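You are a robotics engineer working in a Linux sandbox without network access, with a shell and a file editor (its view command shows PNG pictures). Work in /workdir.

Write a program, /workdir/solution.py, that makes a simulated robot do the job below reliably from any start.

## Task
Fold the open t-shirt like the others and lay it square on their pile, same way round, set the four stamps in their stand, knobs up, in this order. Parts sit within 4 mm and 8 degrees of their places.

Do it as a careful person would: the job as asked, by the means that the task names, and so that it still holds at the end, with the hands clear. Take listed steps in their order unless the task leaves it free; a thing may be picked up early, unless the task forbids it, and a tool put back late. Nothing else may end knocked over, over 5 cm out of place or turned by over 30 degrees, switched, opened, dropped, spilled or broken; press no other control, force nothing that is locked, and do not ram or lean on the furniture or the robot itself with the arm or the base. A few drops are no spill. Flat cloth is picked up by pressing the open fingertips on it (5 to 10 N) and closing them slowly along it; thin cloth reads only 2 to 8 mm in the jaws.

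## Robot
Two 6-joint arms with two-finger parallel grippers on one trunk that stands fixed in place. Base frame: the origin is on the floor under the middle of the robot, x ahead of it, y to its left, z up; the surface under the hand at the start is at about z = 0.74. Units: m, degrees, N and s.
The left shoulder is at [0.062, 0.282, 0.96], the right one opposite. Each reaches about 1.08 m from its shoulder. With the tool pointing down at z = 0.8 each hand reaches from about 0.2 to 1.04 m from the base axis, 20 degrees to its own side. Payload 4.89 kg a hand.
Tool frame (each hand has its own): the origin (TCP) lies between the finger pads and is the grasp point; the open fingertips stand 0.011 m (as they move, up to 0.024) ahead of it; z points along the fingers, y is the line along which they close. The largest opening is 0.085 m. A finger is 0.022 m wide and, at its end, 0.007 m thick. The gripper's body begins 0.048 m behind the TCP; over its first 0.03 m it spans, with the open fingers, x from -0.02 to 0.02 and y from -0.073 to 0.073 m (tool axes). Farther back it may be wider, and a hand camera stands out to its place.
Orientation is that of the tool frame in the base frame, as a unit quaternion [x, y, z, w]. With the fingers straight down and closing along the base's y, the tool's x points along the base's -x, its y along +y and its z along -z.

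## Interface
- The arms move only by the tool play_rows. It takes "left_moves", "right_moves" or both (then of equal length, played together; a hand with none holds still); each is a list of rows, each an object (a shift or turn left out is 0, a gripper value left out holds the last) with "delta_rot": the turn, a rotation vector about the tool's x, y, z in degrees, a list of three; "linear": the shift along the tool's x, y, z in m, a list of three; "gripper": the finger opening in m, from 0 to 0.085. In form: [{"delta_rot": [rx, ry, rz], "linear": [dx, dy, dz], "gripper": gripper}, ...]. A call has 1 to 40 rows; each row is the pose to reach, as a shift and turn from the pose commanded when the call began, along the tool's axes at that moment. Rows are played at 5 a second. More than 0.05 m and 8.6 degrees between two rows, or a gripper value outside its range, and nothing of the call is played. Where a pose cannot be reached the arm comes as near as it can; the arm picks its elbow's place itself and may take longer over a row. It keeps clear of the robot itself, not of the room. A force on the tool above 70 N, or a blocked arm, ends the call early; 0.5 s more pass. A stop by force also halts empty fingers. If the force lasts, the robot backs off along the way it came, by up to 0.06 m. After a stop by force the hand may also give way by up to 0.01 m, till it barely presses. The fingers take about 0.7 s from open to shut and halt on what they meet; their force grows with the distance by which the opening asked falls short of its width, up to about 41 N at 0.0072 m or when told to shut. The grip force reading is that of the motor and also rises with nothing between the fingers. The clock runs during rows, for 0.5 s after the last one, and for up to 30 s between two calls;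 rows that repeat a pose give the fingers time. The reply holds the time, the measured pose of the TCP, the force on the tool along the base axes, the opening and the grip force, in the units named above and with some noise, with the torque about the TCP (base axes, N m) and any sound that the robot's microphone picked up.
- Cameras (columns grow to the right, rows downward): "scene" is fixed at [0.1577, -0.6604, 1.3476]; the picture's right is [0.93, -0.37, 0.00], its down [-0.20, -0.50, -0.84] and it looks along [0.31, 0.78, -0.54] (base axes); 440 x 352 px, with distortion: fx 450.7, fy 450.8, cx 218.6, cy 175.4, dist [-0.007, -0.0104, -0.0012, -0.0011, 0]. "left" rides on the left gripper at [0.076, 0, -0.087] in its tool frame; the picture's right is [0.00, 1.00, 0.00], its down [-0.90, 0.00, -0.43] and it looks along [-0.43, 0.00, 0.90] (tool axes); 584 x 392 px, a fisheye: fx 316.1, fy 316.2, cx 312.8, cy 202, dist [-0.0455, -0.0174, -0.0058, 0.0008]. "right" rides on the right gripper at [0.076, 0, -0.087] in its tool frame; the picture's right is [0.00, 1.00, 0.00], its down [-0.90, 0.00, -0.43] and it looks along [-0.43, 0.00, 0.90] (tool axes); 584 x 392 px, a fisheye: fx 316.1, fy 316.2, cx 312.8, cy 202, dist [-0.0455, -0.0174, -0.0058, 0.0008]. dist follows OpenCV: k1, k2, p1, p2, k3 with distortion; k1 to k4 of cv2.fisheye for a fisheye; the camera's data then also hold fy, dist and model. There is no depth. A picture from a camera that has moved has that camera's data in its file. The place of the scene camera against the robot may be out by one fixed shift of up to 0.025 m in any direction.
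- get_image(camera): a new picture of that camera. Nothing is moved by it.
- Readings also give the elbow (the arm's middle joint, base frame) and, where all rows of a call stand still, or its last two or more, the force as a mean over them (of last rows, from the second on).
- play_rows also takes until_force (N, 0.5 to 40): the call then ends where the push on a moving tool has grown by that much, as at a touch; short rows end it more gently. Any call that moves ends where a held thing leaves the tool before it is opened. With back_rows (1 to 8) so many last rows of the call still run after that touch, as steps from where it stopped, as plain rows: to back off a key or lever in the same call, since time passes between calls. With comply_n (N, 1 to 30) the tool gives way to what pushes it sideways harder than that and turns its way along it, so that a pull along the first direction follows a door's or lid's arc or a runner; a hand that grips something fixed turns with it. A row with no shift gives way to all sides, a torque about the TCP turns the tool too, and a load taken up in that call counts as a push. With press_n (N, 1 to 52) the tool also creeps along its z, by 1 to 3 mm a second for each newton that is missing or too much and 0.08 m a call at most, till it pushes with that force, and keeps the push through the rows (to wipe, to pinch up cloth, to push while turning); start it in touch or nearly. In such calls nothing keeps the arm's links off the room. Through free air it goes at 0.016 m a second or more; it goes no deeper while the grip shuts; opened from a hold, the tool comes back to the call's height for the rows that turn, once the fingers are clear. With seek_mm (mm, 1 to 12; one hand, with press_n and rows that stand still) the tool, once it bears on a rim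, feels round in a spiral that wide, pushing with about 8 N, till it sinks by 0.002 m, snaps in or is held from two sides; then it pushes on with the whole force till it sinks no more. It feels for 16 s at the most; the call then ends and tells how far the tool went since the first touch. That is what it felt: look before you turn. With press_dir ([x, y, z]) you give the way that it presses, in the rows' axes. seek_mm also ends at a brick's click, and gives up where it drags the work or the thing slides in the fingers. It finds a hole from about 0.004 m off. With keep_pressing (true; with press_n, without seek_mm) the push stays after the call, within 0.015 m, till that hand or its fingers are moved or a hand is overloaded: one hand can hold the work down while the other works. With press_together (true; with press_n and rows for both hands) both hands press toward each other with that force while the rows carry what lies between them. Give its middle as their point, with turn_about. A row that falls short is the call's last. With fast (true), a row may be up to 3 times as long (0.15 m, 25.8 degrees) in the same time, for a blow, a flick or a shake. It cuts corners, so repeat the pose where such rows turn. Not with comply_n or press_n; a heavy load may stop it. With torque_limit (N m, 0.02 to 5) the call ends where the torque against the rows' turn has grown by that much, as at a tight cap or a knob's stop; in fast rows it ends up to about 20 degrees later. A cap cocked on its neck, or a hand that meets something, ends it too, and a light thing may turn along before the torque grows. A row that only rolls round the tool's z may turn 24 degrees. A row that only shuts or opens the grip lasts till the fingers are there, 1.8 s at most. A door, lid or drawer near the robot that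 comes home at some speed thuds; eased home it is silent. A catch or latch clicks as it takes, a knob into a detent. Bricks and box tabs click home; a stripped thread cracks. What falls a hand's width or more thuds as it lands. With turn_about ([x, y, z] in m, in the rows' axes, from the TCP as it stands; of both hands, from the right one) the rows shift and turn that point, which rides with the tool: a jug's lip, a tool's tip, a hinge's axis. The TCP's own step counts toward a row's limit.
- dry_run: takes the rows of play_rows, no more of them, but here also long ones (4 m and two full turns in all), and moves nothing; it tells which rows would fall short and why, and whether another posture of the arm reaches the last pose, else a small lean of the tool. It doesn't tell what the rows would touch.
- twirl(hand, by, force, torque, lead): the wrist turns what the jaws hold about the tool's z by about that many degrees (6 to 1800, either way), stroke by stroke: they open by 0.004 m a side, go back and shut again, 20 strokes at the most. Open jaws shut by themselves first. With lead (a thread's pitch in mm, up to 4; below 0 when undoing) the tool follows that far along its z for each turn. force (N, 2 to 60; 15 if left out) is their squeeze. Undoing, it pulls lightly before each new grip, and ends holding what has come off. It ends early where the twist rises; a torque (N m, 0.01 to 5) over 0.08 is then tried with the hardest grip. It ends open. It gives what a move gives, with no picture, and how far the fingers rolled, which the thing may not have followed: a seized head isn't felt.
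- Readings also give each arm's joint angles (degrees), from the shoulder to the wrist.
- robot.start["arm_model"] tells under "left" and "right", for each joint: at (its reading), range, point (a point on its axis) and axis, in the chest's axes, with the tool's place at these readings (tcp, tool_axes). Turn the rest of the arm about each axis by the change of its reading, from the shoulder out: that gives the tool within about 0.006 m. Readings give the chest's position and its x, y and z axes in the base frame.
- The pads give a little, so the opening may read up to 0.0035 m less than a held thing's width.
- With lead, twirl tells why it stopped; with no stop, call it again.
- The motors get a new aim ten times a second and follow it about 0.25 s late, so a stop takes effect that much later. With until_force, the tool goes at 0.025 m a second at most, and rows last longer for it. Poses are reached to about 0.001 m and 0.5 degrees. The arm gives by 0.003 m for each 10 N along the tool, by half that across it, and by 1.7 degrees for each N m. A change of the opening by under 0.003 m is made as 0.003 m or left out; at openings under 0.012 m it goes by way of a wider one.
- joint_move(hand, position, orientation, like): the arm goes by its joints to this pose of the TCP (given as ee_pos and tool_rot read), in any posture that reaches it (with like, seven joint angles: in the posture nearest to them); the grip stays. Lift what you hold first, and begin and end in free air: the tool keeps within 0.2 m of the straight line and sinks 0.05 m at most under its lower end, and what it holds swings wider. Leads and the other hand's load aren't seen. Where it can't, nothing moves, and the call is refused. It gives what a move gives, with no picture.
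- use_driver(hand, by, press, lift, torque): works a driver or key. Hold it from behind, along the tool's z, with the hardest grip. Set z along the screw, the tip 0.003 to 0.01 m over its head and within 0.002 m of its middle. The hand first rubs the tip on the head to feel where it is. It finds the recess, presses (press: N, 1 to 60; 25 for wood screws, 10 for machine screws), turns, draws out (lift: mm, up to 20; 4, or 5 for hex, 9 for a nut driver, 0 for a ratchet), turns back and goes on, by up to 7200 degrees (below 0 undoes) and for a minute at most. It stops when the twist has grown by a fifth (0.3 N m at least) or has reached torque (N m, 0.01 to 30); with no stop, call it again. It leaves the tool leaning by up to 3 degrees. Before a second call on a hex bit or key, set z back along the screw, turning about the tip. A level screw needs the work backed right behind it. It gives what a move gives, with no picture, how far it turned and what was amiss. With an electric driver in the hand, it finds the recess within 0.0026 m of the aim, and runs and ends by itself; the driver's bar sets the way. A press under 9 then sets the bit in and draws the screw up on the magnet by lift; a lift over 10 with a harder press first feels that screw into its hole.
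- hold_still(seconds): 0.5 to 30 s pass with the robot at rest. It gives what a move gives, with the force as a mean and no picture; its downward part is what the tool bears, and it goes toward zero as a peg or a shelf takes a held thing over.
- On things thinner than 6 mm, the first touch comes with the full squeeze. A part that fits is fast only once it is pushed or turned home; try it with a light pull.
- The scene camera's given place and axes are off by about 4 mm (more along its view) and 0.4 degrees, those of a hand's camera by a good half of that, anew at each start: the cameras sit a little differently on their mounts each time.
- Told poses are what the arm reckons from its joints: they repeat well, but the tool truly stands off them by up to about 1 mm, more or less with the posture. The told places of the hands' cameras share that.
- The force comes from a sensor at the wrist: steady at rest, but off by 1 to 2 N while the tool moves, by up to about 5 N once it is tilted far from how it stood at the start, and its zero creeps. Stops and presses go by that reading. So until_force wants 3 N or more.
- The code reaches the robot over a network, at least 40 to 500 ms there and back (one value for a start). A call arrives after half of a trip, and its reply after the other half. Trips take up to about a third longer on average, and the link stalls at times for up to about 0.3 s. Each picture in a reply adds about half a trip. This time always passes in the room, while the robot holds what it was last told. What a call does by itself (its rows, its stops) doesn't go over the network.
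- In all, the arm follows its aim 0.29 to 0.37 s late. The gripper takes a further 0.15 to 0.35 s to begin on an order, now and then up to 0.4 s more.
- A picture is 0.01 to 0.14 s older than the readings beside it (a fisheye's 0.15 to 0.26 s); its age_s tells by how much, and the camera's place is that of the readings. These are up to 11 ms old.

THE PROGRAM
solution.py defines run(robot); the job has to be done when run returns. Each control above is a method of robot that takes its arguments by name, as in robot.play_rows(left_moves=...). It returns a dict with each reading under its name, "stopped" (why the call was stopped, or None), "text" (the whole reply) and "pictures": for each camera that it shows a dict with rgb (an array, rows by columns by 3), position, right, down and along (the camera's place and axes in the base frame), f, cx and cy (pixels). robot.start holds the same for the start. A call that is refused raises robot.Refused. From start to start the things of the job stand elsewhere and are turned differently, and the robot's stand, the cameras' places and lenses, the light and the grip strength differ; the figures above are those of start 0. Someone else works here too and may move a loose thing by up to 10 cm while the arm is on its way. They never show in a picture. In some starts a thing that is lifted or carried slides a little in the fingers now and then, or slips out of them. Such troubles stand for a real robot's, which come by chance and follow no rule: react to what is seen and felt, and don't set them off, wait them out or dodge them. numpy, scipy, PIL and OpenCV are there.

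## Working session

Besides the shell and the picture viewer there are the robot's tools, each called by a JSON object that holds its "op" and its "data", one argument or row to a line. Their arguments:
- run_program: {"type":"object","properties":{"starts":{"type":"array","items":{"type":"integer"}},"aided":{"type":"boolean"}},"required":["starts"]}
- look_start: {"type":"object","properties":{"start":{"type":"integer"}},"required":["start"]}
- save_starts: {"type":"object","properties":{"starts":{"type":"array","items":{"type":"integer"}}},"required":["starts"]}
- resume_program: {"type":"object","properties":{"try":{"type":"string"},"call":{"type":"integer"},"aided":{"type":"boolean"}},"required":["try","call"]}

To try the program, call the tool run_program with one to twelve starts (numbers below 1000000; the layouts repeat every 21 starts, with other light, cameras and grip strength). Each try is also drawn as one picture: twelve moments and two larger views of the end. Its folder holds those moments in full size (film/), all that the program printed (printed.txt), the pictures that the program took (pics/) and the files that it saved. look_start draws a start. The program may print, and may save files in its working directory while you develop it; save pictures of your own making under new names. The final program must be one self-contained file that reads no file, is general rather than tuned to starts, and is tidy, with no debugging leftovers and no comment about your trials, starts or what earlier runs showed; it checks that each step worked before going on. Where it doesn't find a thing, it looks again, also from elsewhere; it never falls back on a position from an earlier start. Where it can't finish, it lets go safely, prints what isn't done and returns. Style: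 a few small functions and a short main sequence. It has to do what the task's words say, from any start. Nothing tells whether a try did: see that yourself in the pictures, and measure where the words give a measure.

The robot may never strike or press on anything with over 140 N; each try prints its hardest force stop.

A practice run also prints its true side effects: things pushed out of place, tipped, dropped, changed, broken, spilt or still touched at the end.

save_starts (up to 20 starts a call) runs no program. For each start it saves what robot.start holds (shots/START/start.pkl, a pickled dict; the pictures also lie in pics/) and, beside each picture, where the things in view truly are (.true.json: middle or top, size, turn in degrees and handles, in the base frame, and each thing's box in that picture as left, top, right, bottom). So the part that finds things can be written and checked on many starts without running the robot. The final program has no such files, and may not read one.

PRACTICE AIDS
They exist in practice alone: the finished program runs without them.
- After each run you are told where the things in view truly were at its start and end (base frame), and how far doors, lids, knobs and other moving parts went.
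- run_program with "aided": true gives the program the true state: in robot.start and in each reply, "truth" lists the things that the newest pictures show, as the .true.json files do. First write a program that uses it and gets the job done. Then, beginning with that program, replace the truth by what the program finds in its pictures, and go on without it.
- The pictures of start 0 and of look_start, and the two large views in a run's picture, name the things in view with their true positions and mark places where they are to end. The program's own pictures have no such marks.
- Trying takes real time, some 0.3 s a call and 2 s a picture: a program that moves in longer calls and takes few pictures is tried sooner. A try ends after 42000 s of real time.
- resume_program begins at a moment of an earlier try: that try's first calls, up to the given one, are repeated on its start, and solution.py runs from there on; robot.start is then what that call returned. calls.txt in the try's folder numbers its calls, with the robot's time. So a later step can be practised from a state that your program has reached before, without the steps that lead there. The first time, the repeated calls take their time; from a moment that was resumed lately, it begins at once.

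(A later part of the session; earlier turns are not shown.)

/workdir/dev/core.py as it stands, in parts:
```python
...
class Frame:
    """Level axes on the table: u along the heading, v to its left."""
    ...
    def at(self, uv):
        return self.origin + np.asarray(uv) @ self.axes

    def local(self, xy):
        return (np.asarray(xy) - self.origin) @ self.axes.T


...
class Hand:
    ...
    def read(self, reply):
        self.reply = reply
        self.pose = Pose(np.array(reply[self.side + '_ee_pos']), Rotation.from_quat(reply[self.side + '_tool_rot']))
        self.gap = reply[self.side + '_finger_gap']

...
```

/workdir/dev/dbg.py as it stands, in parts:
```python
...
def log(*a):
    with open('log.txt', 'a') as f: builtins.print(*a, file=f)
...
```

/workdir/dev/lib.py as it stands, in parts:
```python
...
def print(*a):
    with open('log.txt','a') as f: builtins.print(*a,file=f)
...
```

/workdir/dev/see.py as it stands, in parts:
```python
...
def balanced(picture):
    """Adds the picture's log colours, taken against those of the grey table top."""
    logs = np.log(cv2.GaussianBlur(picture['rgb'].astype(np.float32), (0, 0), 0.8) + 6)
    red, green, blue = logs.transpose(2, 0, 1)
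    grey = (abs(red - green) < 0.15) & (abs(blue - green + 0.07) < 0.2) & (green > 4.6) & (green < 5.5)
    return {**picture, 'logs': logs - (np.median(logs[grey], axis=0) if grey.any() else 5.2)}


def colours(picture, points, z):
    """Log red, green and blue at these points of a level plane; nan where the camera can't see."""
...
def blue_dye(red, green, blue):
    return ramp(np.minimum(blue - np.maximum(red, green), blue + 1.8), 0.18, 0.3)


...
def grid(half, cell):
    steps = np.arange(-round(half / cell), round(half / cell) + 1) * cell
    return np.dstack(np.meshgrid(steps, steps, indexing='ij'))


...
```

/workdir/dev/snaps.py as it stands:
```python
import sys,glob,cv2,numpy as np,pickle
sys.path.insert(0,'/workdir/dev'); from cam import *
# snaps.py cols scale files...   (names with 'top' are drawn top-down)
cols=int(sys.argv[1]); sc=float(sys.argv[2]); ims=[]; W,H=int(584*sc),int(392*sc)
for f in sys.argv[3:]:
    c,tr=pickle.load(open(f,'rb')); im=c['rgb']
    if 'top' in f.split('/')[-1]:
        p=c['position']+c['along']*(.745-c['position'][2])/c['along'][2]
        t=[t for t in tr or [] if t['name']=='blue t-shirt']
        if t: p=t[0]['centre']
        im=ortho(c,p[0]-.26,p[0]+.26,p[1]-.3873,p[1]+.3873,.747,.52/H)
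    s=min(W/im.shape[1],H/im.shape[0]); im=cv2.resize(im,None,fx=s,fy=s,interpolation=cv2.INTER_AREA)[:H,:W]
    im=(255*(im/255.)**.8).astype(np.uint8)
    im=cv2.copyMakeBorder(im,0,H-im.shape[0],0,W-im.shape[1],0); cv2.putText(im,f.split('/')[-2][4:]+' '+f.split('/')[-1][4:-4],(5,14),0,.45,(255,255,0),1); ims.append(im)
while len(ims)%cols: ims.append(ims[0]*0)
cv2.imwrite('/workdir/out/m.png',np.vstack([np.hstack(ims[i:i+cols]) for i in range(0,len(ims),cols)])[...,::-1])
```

View /workdir/out/m.png

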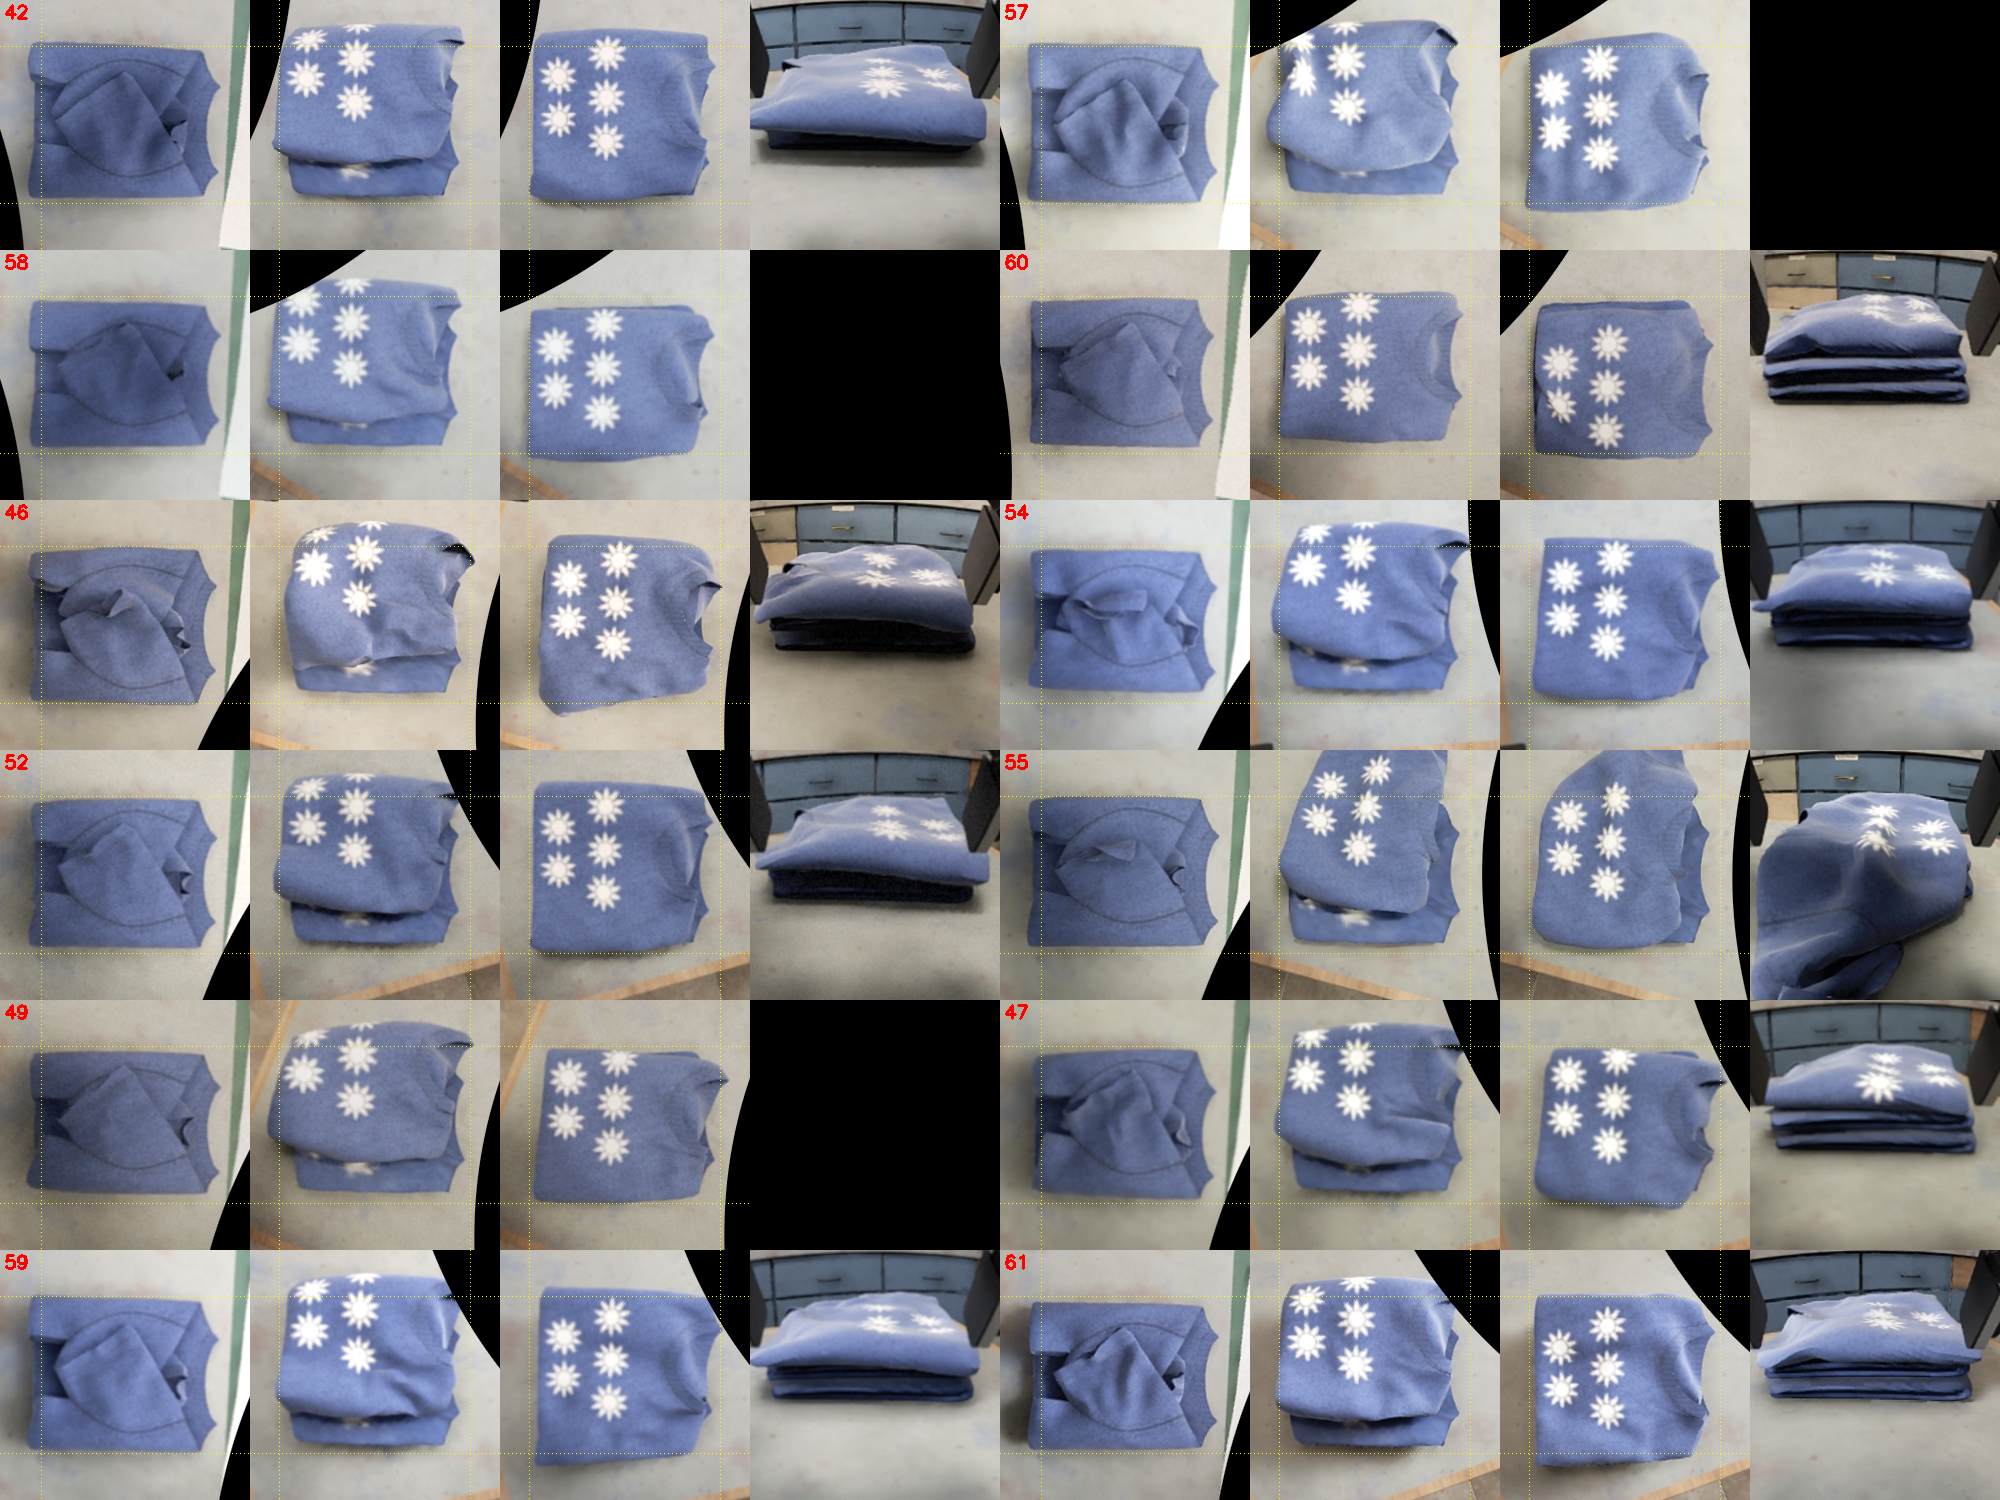

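```bash
cd /workdir; cat > dev/p4.py <<'EOF'
import glob,pickle,sys,re
exec(open('/workdir/dev/core.py').read()); exec(open('/workdir/dev/see.py').read())
def L(f): return pickle.load(open(f,'rb'))
for s in sys.argv[2:]:
    d=f'/workdir/runs/{sys.argv[1]}_start{s}'; lg=open(d+'/log.txt').read()
    m=re.search(r'^pile \[\s*(\S+)\s+(\S+)\s*\] (\S+) (\S+)',lg,re.M); F=Frame([float(m[1]),float(m[2])],float(m[3])); h=float(m[4])
    t=[t for t in L(sorted(glob.glob(d+'/snap*_pile.pkl'))[0])[1] if t['name']=='folded blue t-shirt' and t['centre'][2]>.76][0]
    out=f"{s} est {(1000*F.local(t['centre'][:2])).round()} {((t['yaw']+90-F.heading+90)%180-90):.1f} h {h:.4f}"
    for tag in ('pre','end','fin'):
      for f in sorted(glob.glob(d+f'/snap*_{tag}.pkl')):
        c,tr=L(f); P=balanced(c); field=grid(.2,.002); t=[t for t in tr if t['name']=='blue t-shirt'][0]
        logs=colours(P,F.at(field),.74+h+.02); dye=blue_dye(*logs)>0
        n,parts=cv2.connectedComponents(dye.astype(np.uint8)); big=parts==1+np.bincount(parts[abs(field).max(axis=2)<.08],minlength=2)[1:].argmax()
        hull=np.zeros(big.shape,np.uint8); cv2.fillConvexPoly(hull,cv2.convexHull(cv2.findNonZero(big.astype(np.uint8))),1)
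        inner=cv2.erode(hull,np.ones((5,5)))>0
        p=field[big]; mid=p[abs(p[:,0])<.06]; w=field[inner&~dye&(logs[1]>-.3)&(field[...,0]<.03)]
        out+=f" | {tag} N {1000*F.local(t['neck'][:2])[1]:.0f} tip {(1000*F.local(t['own_corners'][3][:2])).round()} sil {1000*mid[:,1].min():.0f} {1000*mid[:,1].max():.0f} pr {(1000*w.mean(axis=0)).round()}"
    print(out)
EOF
python3 dev/p4.py 026 42 57 58 60 46 54 52 55 49 47 59 61; grep -h -E "reach|SHORT|TROUBLE|missed" runs/026_start{60,61,59,47,42}/log.txt | cut -c1-150 | grep -v "force on the tool" | head -60;  python3 dev/snaps.py 4 .75 $(for s in 55 54 46 52; do ls runs/026_start$s/snap*_under.pkl | head -1;  ls runs/026_start$s/snap*_grip.pkl | head -1; done) $(for s in 58 47 52 61; do ls runs/026_start$s/snap*_under.pkl | tail -1;  ls runs/026_start$s/snap*_grip.pkl | tail -1; done)
```

```text
42 est [5. 2.] -0.5 h 0.0414 | pre N 63 tip [ 15. -22.] sil -82 118 pr [-41.  55.] | end N 23 tip [ 16. -22.] sil -86 114 pr [-38.  34.] | fin N 25 tip [ 16. -22.] sil -86 114 pr [-39.  36.]
57 est [ 8. -4.] -1.0 h 0.0409 | pre N 43 tip [ 12. -38.] sil -86 118 pr [-43.  54.] | end N -1 tip [ 12. -40.] sil -104 102 pr [-44.  17.] | fin N 2 tip [ 12. -40.] sil -102 102 pr [-44.  17.]
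58 est [6. 2.] -0.5 h 0.0408 | pre N 42 tip [ 10. -45.] sil -82 112 pr [-49.  51.] | end N -2 tip [ 12. -84.] sil -100 82 pr [-45.  11.] | fin N -1 tip [ 11. -85.] sil -98 82 pr [-43.  10.]
60 est [ 8. -3.] -0.5 h 0.0417 | pre N 16 tip [ 21. -65.] sil -80 92 pr [-36.  27.] | end N -28 tip [ 21. -64.] sil -102 84 pr [-32. -18.] | fin N -23 tip [ 21. -65.] sil -100 84 pr [-34. -11.]
46 est [-0. -2.] -0.5 h 0.0418 | pre N 33 tip [ 16. -43.] sil -80 116 pr [-34.  53.] | end N -1 tip [ 19. -46.] sil -98 102 pr [-33.  29.] | fin N 0 tip [ 19. -46.] sil -100 104 pr [-34.  28.]
54 est [ 4. -6.] 0.0 h 0.0412 | pre N 46 tip [ 23. -26.] sil -82 114 pr [-40.  56.] | end N 1 tip [ 25. -38.] sil -94 98 pr [-38.  28.] | fin N 2 tip [ 25. -38.] sil -94 98 pr [-37.  26.]
52 est [ 1. -1.] -0.5 h 0.0414 | pre N 53 tip [  4. -38.] sil -82 116 pr [-44.  62.] | end N 14 tip [  5. -39.] sil -90 108 pr [-44.  32.] | fin N 14 tip [  5. -39.] sil -92 108 pr [-44.  32.]
55 est [ 3. -3.] 0.0 h 0.0414 | pre N 67 tip [ 58. 254.] sil -82 200 pr [-27.  66.] | end N 39 tip [ 46. 229.] sil -90 200 pr [-34.  38.] | fin N 40 tip [ 46. 229.] sil -88 200 pr [-36.  39.]
49 est [ 0. -4.] -0.5 h 0.0419 | pre N 50 tip [  6. -49.] sil -82 116 pr [-41.  49.] | end N 1 tip [  9. -89.] sil -92 84 pr [-39.  23.] | fin N -0 tip [  9. -93.] sil -94 84 pr [-36.  22.]
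47 est [-1. -4.] -0.5 h 0.0414 | pre N 43 tip [ 12. -45.] sil -82 114 pr [-45.  56.] | end N -6 tip [ 12. -89.] sil -100 86 pr [-40.  23.] | fin N -3 tip [ 14. -90.] sil -102 86 pr [-39.  23.]
59 est [2. 0.] 0.5 h 0.0413 | pre N 50 tip [ 15. -38.] sil -82 116 pr [-42.  59.] | end N 6 tip [ 17. -41.] sil -104 102 pr [-37.  20.] | fin N 6 tip [ 17. -41.] sil -104 102 pr [-37.  20.]
61 est [3. 1.] 0.0 h 0.0413 | pre N 51 tip [  7. -40.] sil -82 114 pr [-46.  55.] | end N 2 tip [  8. -43.] sil -104 96 pr [-41.  10.] | fin N 5 tip [  8. -43.] sil -104 96 pr [-40.  10.]
  reach [ 0.7534 -0.2535] 93 [-54.9246  -2.8785] [-12.8768   2.0627]
  reach [ 0.8417 -0.2489] 93 [-59.9178  -3.1402] [-15.3058   1.6372]
  reach [ 0.9124 -0.2452] 93 [-59.9178  -3.1402] [-5.4686  3.4522]
  reach [ 0.9478 -0.2433] 93 [-54.9246  -2.8785] [1.9608 4.4158]
  reach [ 0.885  -0.2116] -27 [  3.1402 -59.9178] [  7.9879 -58.6931]
SHORT 0.0367 0.3 [ 0.8249 -0.636   0.768 ] t: 93.5 right joints allow a turn about the tool's z of: [180.0, -160.0] stopped in row 3 (right hand): the
  reach [ 0.8884 -0.1423] 3 [  3.0355 -57.9205] [  1.4654 -27.9616]
  reach [ 0.8289 -0.6341] 24 [-20.7347  45.4981] [-10.3673  22.749 ]
  reach [ 0.8473 -0.6745] 24 [-24.8816  54.5977] [-8.2939 18.1992]
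  reach [ 0.8598 -0.7018] 24 [-24.8816  54.5977] [-6.2204 13.6494]
  reach [ 0.8647 -0.7127] 24 [-24.8816  54.5977] [-6.2204 13.6494]
  reach [ 0.8324 -0.7022] 25 [-16.5877  36.3985] [-10.3673  22.749 ]
  reach [ 0.8454 -0.7306] 24 [-16.5877  36.3985] [-8.2939 18.1992]
  reach [ 0.8519 -0.7447] 24 [-16.5877  36.3985] [-6.2204 13.6494]
  reach [ 0.8605 -0.7637] 24 [-16.5877  36.3985] [-4.1469  9.0996]
  reach [ 0.8648 -0.7731] 24 [-16.5877  36.3985] [-4.1469  9.0996]
SHORT 0.0127 0.2 [0.8629 0.1779 0.7894] t: 294.2 left joints allow a turn about the tool's z of: [160.0, -180.0] stopped in row 1 (left hand): the for
SHORT 0.0118 0.6 [0.8644 0.1779 0.7894] t: 298.1 left joints allow a turn about the tool's z of: [160.0, -180.0] stopped in row 1 (left hand): the for
SHORT 0.012 0.3 [0.8636 0.1792 0.7894] t: 302.1 left joints allow a turn about the tool's z of: [160.0, -180.0] stopped in row 1 (left hand): the forc
SHORT 0.0122 0.5 [0.8621 0.1792 0.7894] t: 306.0 left joints allow a turn about the tool's z of: [160.0, -180.0] stopped in row 1 (left hand): the for
SHORT 0.0117 0.3 [0.8614 0.1779 0.7894] t: 309.9 left joints allow a turn about the tool's z of: [160.0, -180.0] stopped in row 1 (left hand): the for
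SHORT 0.0108 0.3 [0.8621 0.1766 0.7894] t: 313.9 left joints allow a turn about the tool's z of: [160.0, -180.0] stopped in row 1 (left hand): the for
SHORT 0.0034 0.3 [0.8636 0.1766 0.7894] t: 318.1 left joints allow a turn about the tool's z of: [160.0, -180.0] stopped in row 1 (left hand): the for
missed t 342.1 p [0.599, 0.0938, 0.7869] F [-1.9, -0.4, 0.7] gap 0.0 gf 18.4 None
SHORT 0.0141 0.3 [0.8632 0.2347 0.7892] t: 375.5 left joints allow a turn about the tool's z of: [160.0, -180.0] stopped in row 1 (left hand): the for
SHORT 0.0138 0.5 [0.8647 0.2347 0.7892] t: 379.5 left joints allow a turn about the tool's z of: [160.0, -180.0] stopped in row 1 (left hand): the for
SHORT 0.0137 0.3 [0.8639 0.236  0.7892] t: 383.6 left joints allow a turn about the tool's z of: [160.0, -180.0] stopped in row 1 (left hand): the for
SHORT 0.0131 0.2 [0.8624 0.236  0.7892] t: 387.4 left joints allow a turn about the tool's z of: [160.0, -180.0] stopped in row 1 (left hand): the for
SHORT 0.0122 0.3 [0.8617 0.2347 0.7892] t: 391.4 left joints allow a turn about the tool's z of: [160.0, -180.0] stopped in row 1 (left hand): the for
SHORT 0.0115 0.5 [0.8624 0.2334 0.7892] t: 395.4 left joints allow a turn about the tool's z of: [160.0, -180.0] stopped in row 1 (left hand): the for
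SHORT 0.0131 0.2 [0.8639 0.2334 0.7892] t: 399.2 left joints allow a turn about the tool's z of: [160.0, -180.0] stopped in row 1 (left hand): the for
SHORT 0.0138 0.2 [0.8662 0.2347 0.7892] t: 403.1 left joints allow a turn about the tool's z of: [160.0, -180.0] stopped in row 1 (left hand): the for
SHORT 0.013 0.2 [0.8658 0.2362 0.7892] t: 406.9 left joints allow a turn about the tool's z of: [160.0, -180.0] stopped in row 1 (left hand): the forc
SHORT 0.013 0.5 [0.8647 0.2373 0.7892] t: 410.7 left joints allow a turn about the tool's z of: [160.0, -180.0] stopped in row 1 (left hand): the forc
SHORT 0.0123 0.2 [0.8632 0.2377 0.7892] t: 414.6 left joints allow a turn about the tool's z of: [160.0, -180.0] stopped in row 1 (left hand): the for
SHORT 0.0131 0.2 [0.8617 0.2373 0.7892] t: 418.5 left joints allow a turn about the tool's z of: [160.0, -180.0] stopped in row 1 (left hand): the for
SHORT 0.0126 0.4 [0.8606 0.2362 0.7892] t: 422.4 left joints allow a turn about the tool's z of: [160.0, -180.0] stopped in row 1 (left hand): the for
SHORT 0.0118 0.2 [0.8602 0.2347 0.7892] t: 426.4 left joints allow a turn about the tool's z of: [160.0, -180.0] stopped in row 1 (left hand): the for
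SHORT 0.0109 0.2 [0.8606 0.2332 0.7892] t: 430.4 left joints allow a turn about the tool's z of: [160.0, -180.0] stopped in row 1 (left hand): the for
SHORT 0.0038 0.6 [0.8617 0.2321 0.7892] t: 434.5 left joints allow a turn about the tool's z of: [160.0, -180.0] stopped in row 1 (left hand): the for
SHORT 0.0367 0.2 [0.7631 0.6775 0.768 ] t: 116.0 left joints allow a turn about the tool's z of: [160.0, -180.0] stopped in row 3 (left hand): the for
  reach [0.7579 0.6763] -20 [-17.101  -46.9846] [-15.3909 -42.2862]
  reach [0.7731 0.7181] -20 [-20.5212 -56.3816] [-11.9707 -32.8892]
  reach [0.7833 0.7463] -20 [-20.5212 -56.3816] [-10.2606 -28.1908]
  reach [0.7874 0.7575] -20 [-20.5212 -56.3816] [-10.2606 -28.1908]
  reach [0.7843 0.7342] -20 [-13.6808 -37.5877] [-10.2606 -28.1908]
  reach [0.7949 0.7635] -20 [-13.6808 -37.5877] [ -8.5505 -23.4923]
  reach [0.8003 0.7782] -20 [-13.6808 -37.5877] [ -8.5505 -23.4923]
  reach [0.8074 0.7977] -20 [-13.6808 -37.5877] [ -6.8404 -18.7939]
  reach [0.8109 0.8075] -20 [-13.6808 -37.5877] [ -6.8404 -18.7939]
SHORT 0.0013 0.4 [0.7666 0.7002 0.8593] t: 193.9 left joints allow a turn about the tool's z of: [210.0, -130.0] stopped in row 2 (left hand): the hel
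SHORT 0.0006 0.3 [0.7337 0.61   0.8593] t: 200.5 left joints allow a turn about the tool's z of: [210.0, -130.0] stopped in row 2 (left hand): the hel
SHORT 0.0004 0.3 [0.846  0.7224 0.8593] t: 213.9 left joints allow a turn about the tool's z of: [210.0, -130.0] stopped in row 2 (left hand): the hel
SHORT 0.003 0.3 [ 0.6845 -0.2339  0.7895] t: 281.4 right joints allow a turn about the tool's z of: [180.0, -160.0] stopped in row 1 (right hand): the
  reach [ 0.9331 -0.1418] 18 [0. 0.] [4.764  1.5181]
missed t 315.2 p [0.932, -0.1424, 0.7872] F [-0.4, 0.4, 0.4] gap 0.0 gf 28.5 None
  reach [ 0.9639 -0.0988] 20 [0. 0.] [9.4228 3.3483]
SHORT 0.0363 0.3 [0.7781 0.6495 0.768 ] t: 89.1 left joints allow a turn about the tool's z of: [160.0, -180.0] stopped in row 3 (left hand): the forc
  reach [0.7832 0.6924] -14 [-14.0067 -58.3422] [ -9.3378 -38.8948]
  reach [0.7902 0.7216] -14 [-14.0067 -58.3422] [ -9.3378 -38.8948]
```

View /workdir/out/m.png

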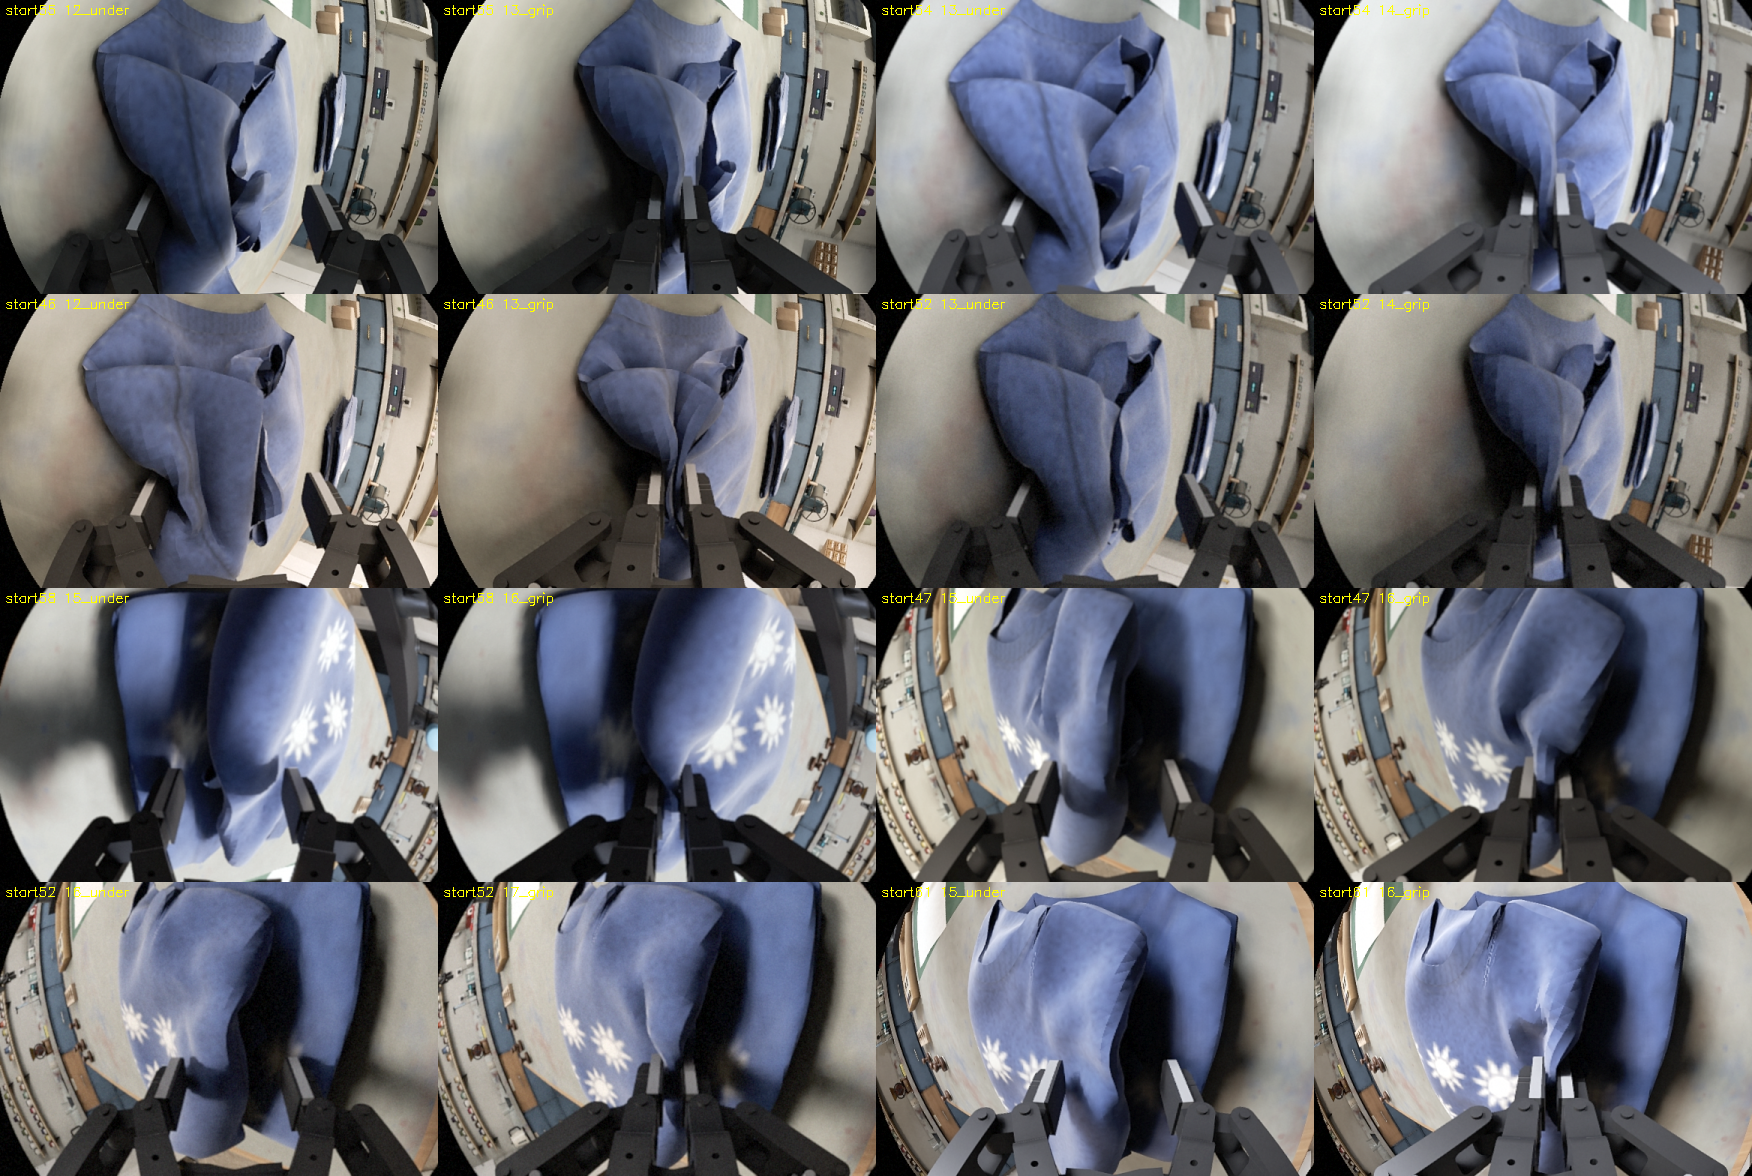

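```bash
cd /workdir; for s in 42 57 58 60 46 54 52 55 49 47 59 61; do python3 - $s <<'EOF'
import sys,re,numpy as np
s=sys.argv[1]; L=open(f'/workdir/runs/026_start{s}/log.txt').read().split('\n'); out=s+' '; n=0
num=lambda t:[float(x) for x in re.findall(r'-?\d+\.\d*(?:e-?\d+)?|-?\d+',t)]
for l in L:
    if l.startswith('bias'): out+=l+' '
    if l.startswith('stamp'):
        c=np.array(num(l.split(']')[0])); m=re.search(r"'centre': \[([^\]]*)",l)
        out+='| s'+(str(((c-num(m[1])[:2])*1000).round(1)) if m else '?')
    if l.startswith('hole'):
        m=re.search(r"'centre': \[([^\]]*)\], 'yaw': ([-\d.]+)",l)
        if 'None' in l.split('[')[0]: out+=' hNone'
        elif m:
            c=np.array(num(l.split(']')[0])); o=np.array(num(m[1])[:2]); a=np.radians(float(m[2])); H=[o+.056*(i-1.5)*np.array([np.cos(a),np.sin(a)]) for i in range(4)]
            out+=' h'+str(((c-min(H,key=lambda h:np.linalg.norm(h-c)))*1000).round(1))+' '
    if l.startswith('lowered'): out+='.'
    if l.startswith('missed'): out+=' MISSED'
    if l.startswith(('TROUBLE','lost')): out+=' '+l[:80]
print(out)
EOF
done; sed -n '/^FIN/,$p' runs/026_start60/log.txt | grep -v -E "SHORT|fill|lowered" | cut -c1-170 | head -60
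```

```text
42 bias [0.0006 0.0027] | s[-1.1 -0.7] h[-1.1 -0.9] .| s[-0.6 -1.1] h[-1.1 -1.2] .| s[-1.1 -0.6] h[-0.9 -1.2] ......................| s[-0.4 -0.1] h[-0.8 -1. ] .| s[-0.5 -0.5] h[-0.3 -1.1] .
57 bias [-0.0023  0.0011] | s[0.9 1.1] h[1.3 0.7] .| s[1.6 0.5] h[1.2 0.8] ...| s[0.5 0.9] h[1.4 0.4] .| s[1.2 1.2] h[0.5 0.4] .
58 bias [-0.0021  0.0011] | s[-0.5  1. ] h[-0.5  0.4] .| s[-0.1  0.4] h[-0.6  0.7] .| s[-0.6  0.9] h[-0.6  0.5] .| s[-0.3  0.5] h[-0.4  0.4] .
60 bias [0.0008 0.0023] | s[-0.3  0.9] h[-1.1  0.3] .| s[-0.8  0.8] h[-1.   0.5] .| s[-1.1  1.1] h[-0.5  0.7] .......| s[-0.7  0.7] MISSED| s[-1.4  0.3] h[-0.8  0.6] ................
46 bias [-0.003  -0.0021] | s[0. 0.] h[0.2 0.6] .| s[-0.1  0.3] h[0.5 0.7] .| s[0.6 0.3] h[0.4 0.9] .......| s[-0.6  0.8] h[0.8 0.3] .
54 bias [-0.0018  0.0002] | s[0.8 0.2] h[ 0.1 -0.3] .| s[0.4 0. ] h[0.  0.4] .| s[0.2 0.1] h[0.3 0.5] .| s[-0.1 -0.2] h[0.1 0.3] .
52 bias [ 0.0011 -0.0011] | s[-0.3  2.3] h[-0.5  1.7] .| s[-0.4  1.7] h[-0.3  2. ] .| s[-0.6  2.2] h[-0.8  1.7] ...| s[-0.7  1.6] h[-0.3  1.8] .
55 bias [-0.0026  0.0007] | s[ 0.  -0.1] h[ 0.6 -0.3] .| s[0.6 0.2] h[ 0.8 -0.4] .| s[ 0.2 -0.5] h[ 0.7 -0.2] .| s[0.5 0. ] h[ 0.3 -0.5] .
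49 bias [ 0.0021 -0.0002] | s[ 0.1 -0.1] h[-0.3 -0.3] .| s[-0.3 -0.5] h[ 0.1 -1. ] .| s[-0.2 -0.3] h[-0.5 -0.2] .| s[ 0.2 -0.4] h[-0.7 -0.1] .
47 bias [-0.0017  0.0004] | s[-0.6 -0.5] h[-0.6 -0.5] .| s[-0.8 -0.3] h[-0.9 -0.6] .| s[-0.8 -0.4] h[-0.4 -0.5] .| s[-0.7  0. ] h[-0.5 -0.7] .
59 bias [0.0003 0.0002] | s[0.2 0.8] MISSED| s[0.1 0.8] h[-0.3  0.4] .| s[0.2 1. ] h[-0.4  0.4] .| s[0.9 0.9] h[-0.3  0.9] .| s[0.6 1.1] h[-0.5  0.6] .
61 bias [0.0022 0.0022] | s[0.2 0.6] h[-0.3  0.2] .| s[0.1 0.2] MISSED| s[0.2 0.2] h[-1.   0.2] .| s[0.9 0.2] h[-0.2  0.5] .| s[1.1 0.3] h[-0.2  0.2] .
FIN [{'centre': [0.825, -0.651, 0.794], 'corners': [[0.776, -0.767, 0.786], [0.958, -0.698, 0.782], [0.884, -0.528, 0.787], [0.715, -0.614, 0.804]], 'top_z': 0.818, 'own_
  sighting the stamp stand [0.8605 0.1585] 0.77 [0.8645 0.153 ] 90.5
   rim a hole 0.3 [0.8631 0.1246] 1.0 0.0234
   rim a hole 0.36 [0.8667 0.1216] 1.0 0.0234
bias [0.0008 0.0023]
  sighting the stamp stand [0.8645 0.153 ] 0.76 [0.8645 0.153 ] 90.5
  sighting a loose stamp [0.8645 0.153 ] 0.67 [0.7715 0.1515] -4.0
   rim a loose stamp 0.73 [0.7723 0.1498] 0.83 0.023
stamp [0.7707 0.1479] [{'centre': [0.771, 0.147, 0.763], 'yaw': -76.0, 'tilt': 0}]
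knob t 217.5 p [0.771, 0.1476, 0.7861] F [-0.3, -0.5, 0.2] gap 0.0257 gf 27.3 None
   rim a hole 0.27 [0.8621 0.068 ] 1.0 0.0234
hole [0.8639 0.0663] [{'centre': [0.865, 0.15, 0.749], 'yaw': -90.0, 'tilt': 0}]
  sighting the stamp stand [0.8645 0.153 ] 0.75 [0.8645 0.153 ] 89.5
  sighting a loose stamp [0.8645 0.153 ] 0.68 [0.722 0.053] -4.0
   rim a loose stamp 0.76 [0.7231 0.0504] 0.85 0.0228
stamp [0.7212 0.0488] [{'centre': [0.722, 0.048, 0.763], 'yaw': -4.0, 'tilt': 0}]
knob t 249.8 p [0.7211, 0.0491, 0.7859] F [-1.0, 0.5, 0.2] gap 0.0251 gf 26.6 None
   rim a hole 0.28 [0.8626 0.1239] 1.0 0.0234
hole [0.863  0.1215] [{'centre': [0.864, 0.149, 0.749], 'yaw': -90.0, 'tilt': 0}]
  sighting the stamp stand [0.8645 0.153 ] 0.73 [0.8645 0.1515] 89.5
  sighting a loose stamp [0.8645 0.1515] 0.5 [1.0285 0.0325] -4.0
  sighting a loose stamp [0.75 0.2 ] 0.78 [0.6565 0.236 ] -4.0
   rim a loose stamp 0.72 [0.6574 0.2351] 0.79 0.0229
stamp [0.6559 0.2331] [{'centre': [0.657, 0.232, 0.763], 'yaw': -23.0, 'tilt': 0}]
knob t 284.4 p [0.6553, 0.2333, 0.7864] F [-0.5, 0.2, 0.3] gap 0.0257 gf 27.1 None
   rim a hole 0.31 [0.8629 0.1801] 1.0 0.0234
hole [0.8635 0.1777] [{'centre': [0.864, 0.149, 0.749], 'yaw': -90.0, 'tilt': 0}]
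  sighting the stamp stand [0.8645 0.1515] 0.67 [0.863  0.1525] 89.5
  sighting a loose stamp [0.863  0.1525] 0.5 [1.0285 0.0325] -4.0
  sighting a loose stamp [0.75 0.2 ] 0.67 [0.602  0.0985] -4.0
   rim a loose stamp 0.7 [0.6012 0.0953] 0.86 0.0227
stamp [0.5993 0.0937] [{'centre': [0.6, 0.093, 0.763], 'yaw': -89.0, 'tilt': 0}]
missed t 342.1 p [0.599, 0.0938, 0.7869] F [-1.9, -0.4, 0.7] gap 0.0 gf 18.4 None
  sighting the stamp stand [0.863  0.1525] 0.71 [0.8645 0.1525] 90.5
  sighting a loose stamp [0.8645 0.1525] 0.44 [1.146 0.014] -4.0
  sighting a loose stamp [0.75 0.2 ] 0.78 [0.6395 0.1545] -4.0
   rim a loose stamp 0.78 [0.6393 0.1521] 0.82 0.0228
stamp [0.6376 0.1503] [{'centre': [0.639, 0.15, 0.763], 'yaw': -89.0, 'tilt': 0}]
knob t 366.8 p [0.6374, 0.1501, 0.7862] F [-0.5, 0.0, -0.5] gap 0.0251 gf 27.0 None
   rim a hole 0.3 [0.8645 0.2367] 1.0 0.0234
hole [0.8632 0.2346] [{'centre': [0.864, 0.15, 0.749], 'yaw': -90.0, 'tilt': 0}]
  sighting the stamp stand [0.8645 0.1525] 0.7 [0.863  0.1535] 90.5
END [{'centre': [0.863, 0.066, 0.769], 'yaw': -84.0, 'tilt': 0}, {'centre': [0.863, 0.178, 0.769], 'yaw': -23.0, 'tilt': 0}, {'centre': [0.863, 0.122, 0.769], 'yaw': 5.0,
```

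```bash
cd /workdir; for s in 42 60 46 57 52; do echo == $s; sed -n '/^bias/,$p' runs/026_start$s/log.txt | grep -E "^(stamp|knob|hole|lowered|END)" | cut -c1-130 | awk '/^stamp/{n++} {print n, $0}' > /tmp/l$s; done; grep -E "^(3|4) " /tmp/l42 | cut -c1-120; grep -E "^(3|5) " /tmp/l60 | cut -c1-120;  grep -E "^3 " /tmp/l46| cut -c1-120; grep -E "^2 " /tmp/l57| cut -c1-120; grep -E "^3 " /tmp/l52| cut -c1-120
```

```text
== 42
== 60
== 46
== 57
== 52
3 stamp [0.3289 0.1084] [{'centre': [0.33, 0.109, 0.763], 'yaw': 72.0, 'tilt': 0}]
3 knob t 295.3 p [0.3294, 0.1081, 0.786] F [-0.7, 0.1, 0.8] gap 0.0255 gf 32.8 None
3 hole [0.5641 0.1768] [{'centre': [0.565, 0.15, 0.749], 'yaw': -90.0, 'tilt': 0}]
3 lowered [0. 0.] [ 0.0012 -0.0008  0.0104] 0.0252
3 lowered [0.0015 0.    ] [0.0019 0.     0.0102] 0.0252
3 lowered [0.0008 0.0013] [0.0011 0.0016 0.0113] 0.0252
3 lowered [-0.0007  0.0013] [0.0008 0.0006 0.0107] 0.0252
3 lowered [-0.0015  0.    ] [-0.0019  0.      0.0121] 0.0252
3 lowered [-0.0008 -0.0013] [-0.     -0.001   0.0105] 0.0252
3 lowered [ 0.0008 -0.0013] [ 0.0006 -0.0016  0.0096] 0.0252
3 lowered [0.003 0.   ] [ 0.0033 -0.0004  0.0093] 0.0252
3 lowered [0.0026 0.0015] [0.0023 0.0009 0.01  ] 0.0252
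3 lowered [0.0015 0.0026] [0.0021 0.0026 0.0109] 0.0252
3 lowered [0.    0.003] [-0.0001  0.0028  0.0107] 0.0252
3 lowered [-0.0015  0.0026] [-0.0012  0.0024  0.0105] 0.0252
3 lowered [-0.0026  0.0015] [-0.0015  0.001   0.0104] 0.0252
3 lowered [-0.003  0.   ] [-0.0024  0.0005  0.0107] 0.0252
3 lowered [-0.0026 -0.0015] [-0.0018 -0.0011  0.0113] 0.0252
3 lowered [-0.0015 -0.0026] [-0.0004 -0.0026  0.0114] 0.0252
3 lowered [-0.    -0.003] [ 0.0014 -0.0018  0.0087] 0.0252
3 lowered [ 0.0015 -0.0026] [ 0.0023 -0.0028  0.0081] 0.0252
3 lowered [ 0.0026 -0.0015] [ 0.0032 -0.0021  0.0084] 0.0252
3 lowered [0. 0.] [ 0.0001 -0.0003  0.0041] 0.0252
3 lowered [0.0015 0.    ] [0.001  0.     0.0041] 0.0252
3 lowered [0.0008 0.0013] [0.0008 0.0016 0.0039] 0.0252
4 stamp [0.3176 0.1189] [{'centre': [0.318, 0.119, 0.763], 'yaw': 74.0, 'tilt': 0}]
4 knob t 429.1 p [0.3179, 0.1192, 0.7856] F [0.0, 0.2, 1.1] gap 0.0255 gf 33.4 None
4 hole [0.5617 0.177 ] [{'centre': [0.563, 0.15, 0.749], 'yaw': -89.0, 'tilt': 0}]
4 lowered [0. 0.] [ 0.0006 -0.0004  0.    ] 0.0255
3 stamp [0.6559 0.2331] [{'centre': [0.657, 0.232, 0.763], 'yaw': -23.0, 'tilt': 0}]
3 knob t 284.4 p [0.6553, 0.2333, 0.7864] F [-0.5, 0.2, 0.3] gap 0.0257 gf 27.1 None
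3 hole [0.8635 0.1777] [{'centre': [0.864, 0.149, 0.749], 'yaw': -90.0, 'tilt': 0}]
3 lowered [0. 0.] [0.0005 0.0001 0.0097] 0.0251
3 lowered [0.0015 0.    ] [ 0.0011 -0.0009  0.0088] 0.0251
3 lowered [0.0008 0.0013] [0.0007 0.001  0.009 ] 0.0251
3 lowered [-0.0007  0.0013] [-0.0012  0.0017  0.0092] 0.0251
3 lowered [-0.0015  0.    ] [-0.001  -0.0007  0.0087] 0.0251
3 lowered [-0.0008 -0.0013] [-0.0006 -0.0019  0.0078] 0.0251
3 lowered [ 0.0008 -0.0013] [ 0.0012 -0.0021  0.0003] 0.0251
5 stamp [0.6376 0.1503] [{'centre': [0.639, 0.15, 0.763], 'yaw': -89.0, 'tilt': 0}]
5 knob t 366.8 p [0.6374, 0.1501, 0.7862] F [-0.5, 0.0, -0.5] gap 0.0251 gf 27.0 None
5 hole [0.8632 0.2346] [{'centre': [0.864, 0.15, 0.749], 'yaw': -90.0, 'tilt': 0}]
5 lowered [0. 0.] [0.0005 0.     0.0111] 0.0251
5 lowered [0.0015 0.    ] [ 0.0007 -0.0004  0.0108] 0.0251
5 lowered [0.0008 0.0013] [0.0006 0.001  0.0107] 0.0251
5 lowered [-0.0007  0.0013] [-0.0008  0.0008  0.0101] 0.0251
5 lowered [-0.0015  0.    ] [-0.0014 -0.0006  0.0092] 0.0251
5 lowered [-0.0008 -0.0013] [-0.0013 -0.0015  0.0085] 0.0251
5 lowered [ 0.0008 -0.0013] [ 0.001  -0.0006  0.0101] 0.0251
5 lowered [0.003 0.   ] [ 0.0026 -0.0004  0.0108] 0.0251
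5 lowered [0.0026 0.0015] [0.0021 0.0016 0.01  ] 0.0251
5 lowered [0.0015 0.0026] [0.0023 0.0028 0.01  ] 0.0251
5 lowered [0.    0.003] [0.0002 0.002  0.0093] 0.0251
5 lowered [-0.0015  0.0026] [-0.0008  0.0026  0.0101] 0.0251
5 lowered [-0.0026  0.0015] [-0.0024  0.0017  0.0096] 0.0251
5 lowered [-0.003  0.   ] [-0.002  -0.0006  0.0087] 0.0251
5 lowered [-0.0026 -0.0015] [-0.002  -0.0009  0.0079] 0.0251
5 lowered [-0.0015 -0.0026] [-0.0014 -0.0029  0.0008] 0.0251
5 END [{'centre': [0.863, 0.066, 0.769], 'yaw': -84.0, 'tilt': 0}, {'centre': [0.863, 0.178, 0.769], 'yaw': -23.0, 'tilt
3 stamp [ 0.8256 -0.1937] [{'centre': [0.825, -0.194, 0.763], 'yaw': -135.0, 'tilt': 0}]
3 knob t 275.5 p [0.8257, -0.194, 0.7861] F [0.2, 0.3, 0.9] gap 0.0252 gf 40.1 None
3 hole [ 0.6854 -0.2711] [{'centre': [0.685, -0.3, 0.749], 'yaw': 90.0, 'tilt': 0}]
3 lowered [0. 0.] [0.0004 0.     0.0099] 0.0252
3 lowered [0.0015 0.    ] [0.0013 0.0003 0.0101] 0.0252
3 lowered [0.0008 0.0013] [0.0008 0.0011 0.0098] 0.0252
3 lowered [-0.0007  0.0013] [-0.0003  0.0016  0.0101] 0.0252
3 lowered [-0.0015  0.    ] [-0.0006 -0.0004  0.0094] 0.0252
3 lowered [-0.0008 -0.0013] [-0.0006 -0.0011  0.0088] 0.0252
3 lowered [ 0.0008 -0.0013] [ 0.0011 -0.0019  0.0001] 0.0252
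2 stamp [ 0.3716 -0.0555] [{'centre': [0.37, -0.056, 0.763], 'yaw': -96.0, 'tilt': 0}]
2 knob t 276.7 p [0.3717, -0.0558, 0.7862] F [-0.5, -0.5, 0.5] gap 0.0256 gf 31.2 None
2 hole [0.5662 0.1228] [{'centre': [0.565, 0.15, 0.749], 'yaw': -90.0, 'tilt': 0}]
2 lowered [0. 0.] [ 0.0004 -0.0007  0.0094] 0.0252
2 lowered [0.0015 0.    ] [0.0016 0.0011 0.0078] 0.0252
2 lowered [0.0008 0.0013] [0.0011 0.001  0.0001] 0.0252
3 stamp [ 0.9224 -0.1568] [{'centre': [0.923, -0.159, 0.763], 'yaw': -152.0, 'tilt': 0}]
3 knob t 324.6 p [0.9227, -0.1566, 0.786] F [0.2, 0.3, 0.2] gap 0.0257 gf 34.0 None
3 hole [ 0.6842 -0.2203] [{'centre': [0.685, -0.25, 0.749], 'yaw': 90.0, 'tilt': 0}]
3 lowered [0. 0.] [-0.0002 -0.0002  0.0101] 0.0257
3 lowered [0.0015 0.    ] [ 0.0015 -0.0005  0.0103] 0.0257
3 lowered [0.0008 0.0013] [0.0012 0.001  0.0002] 0.0257
```

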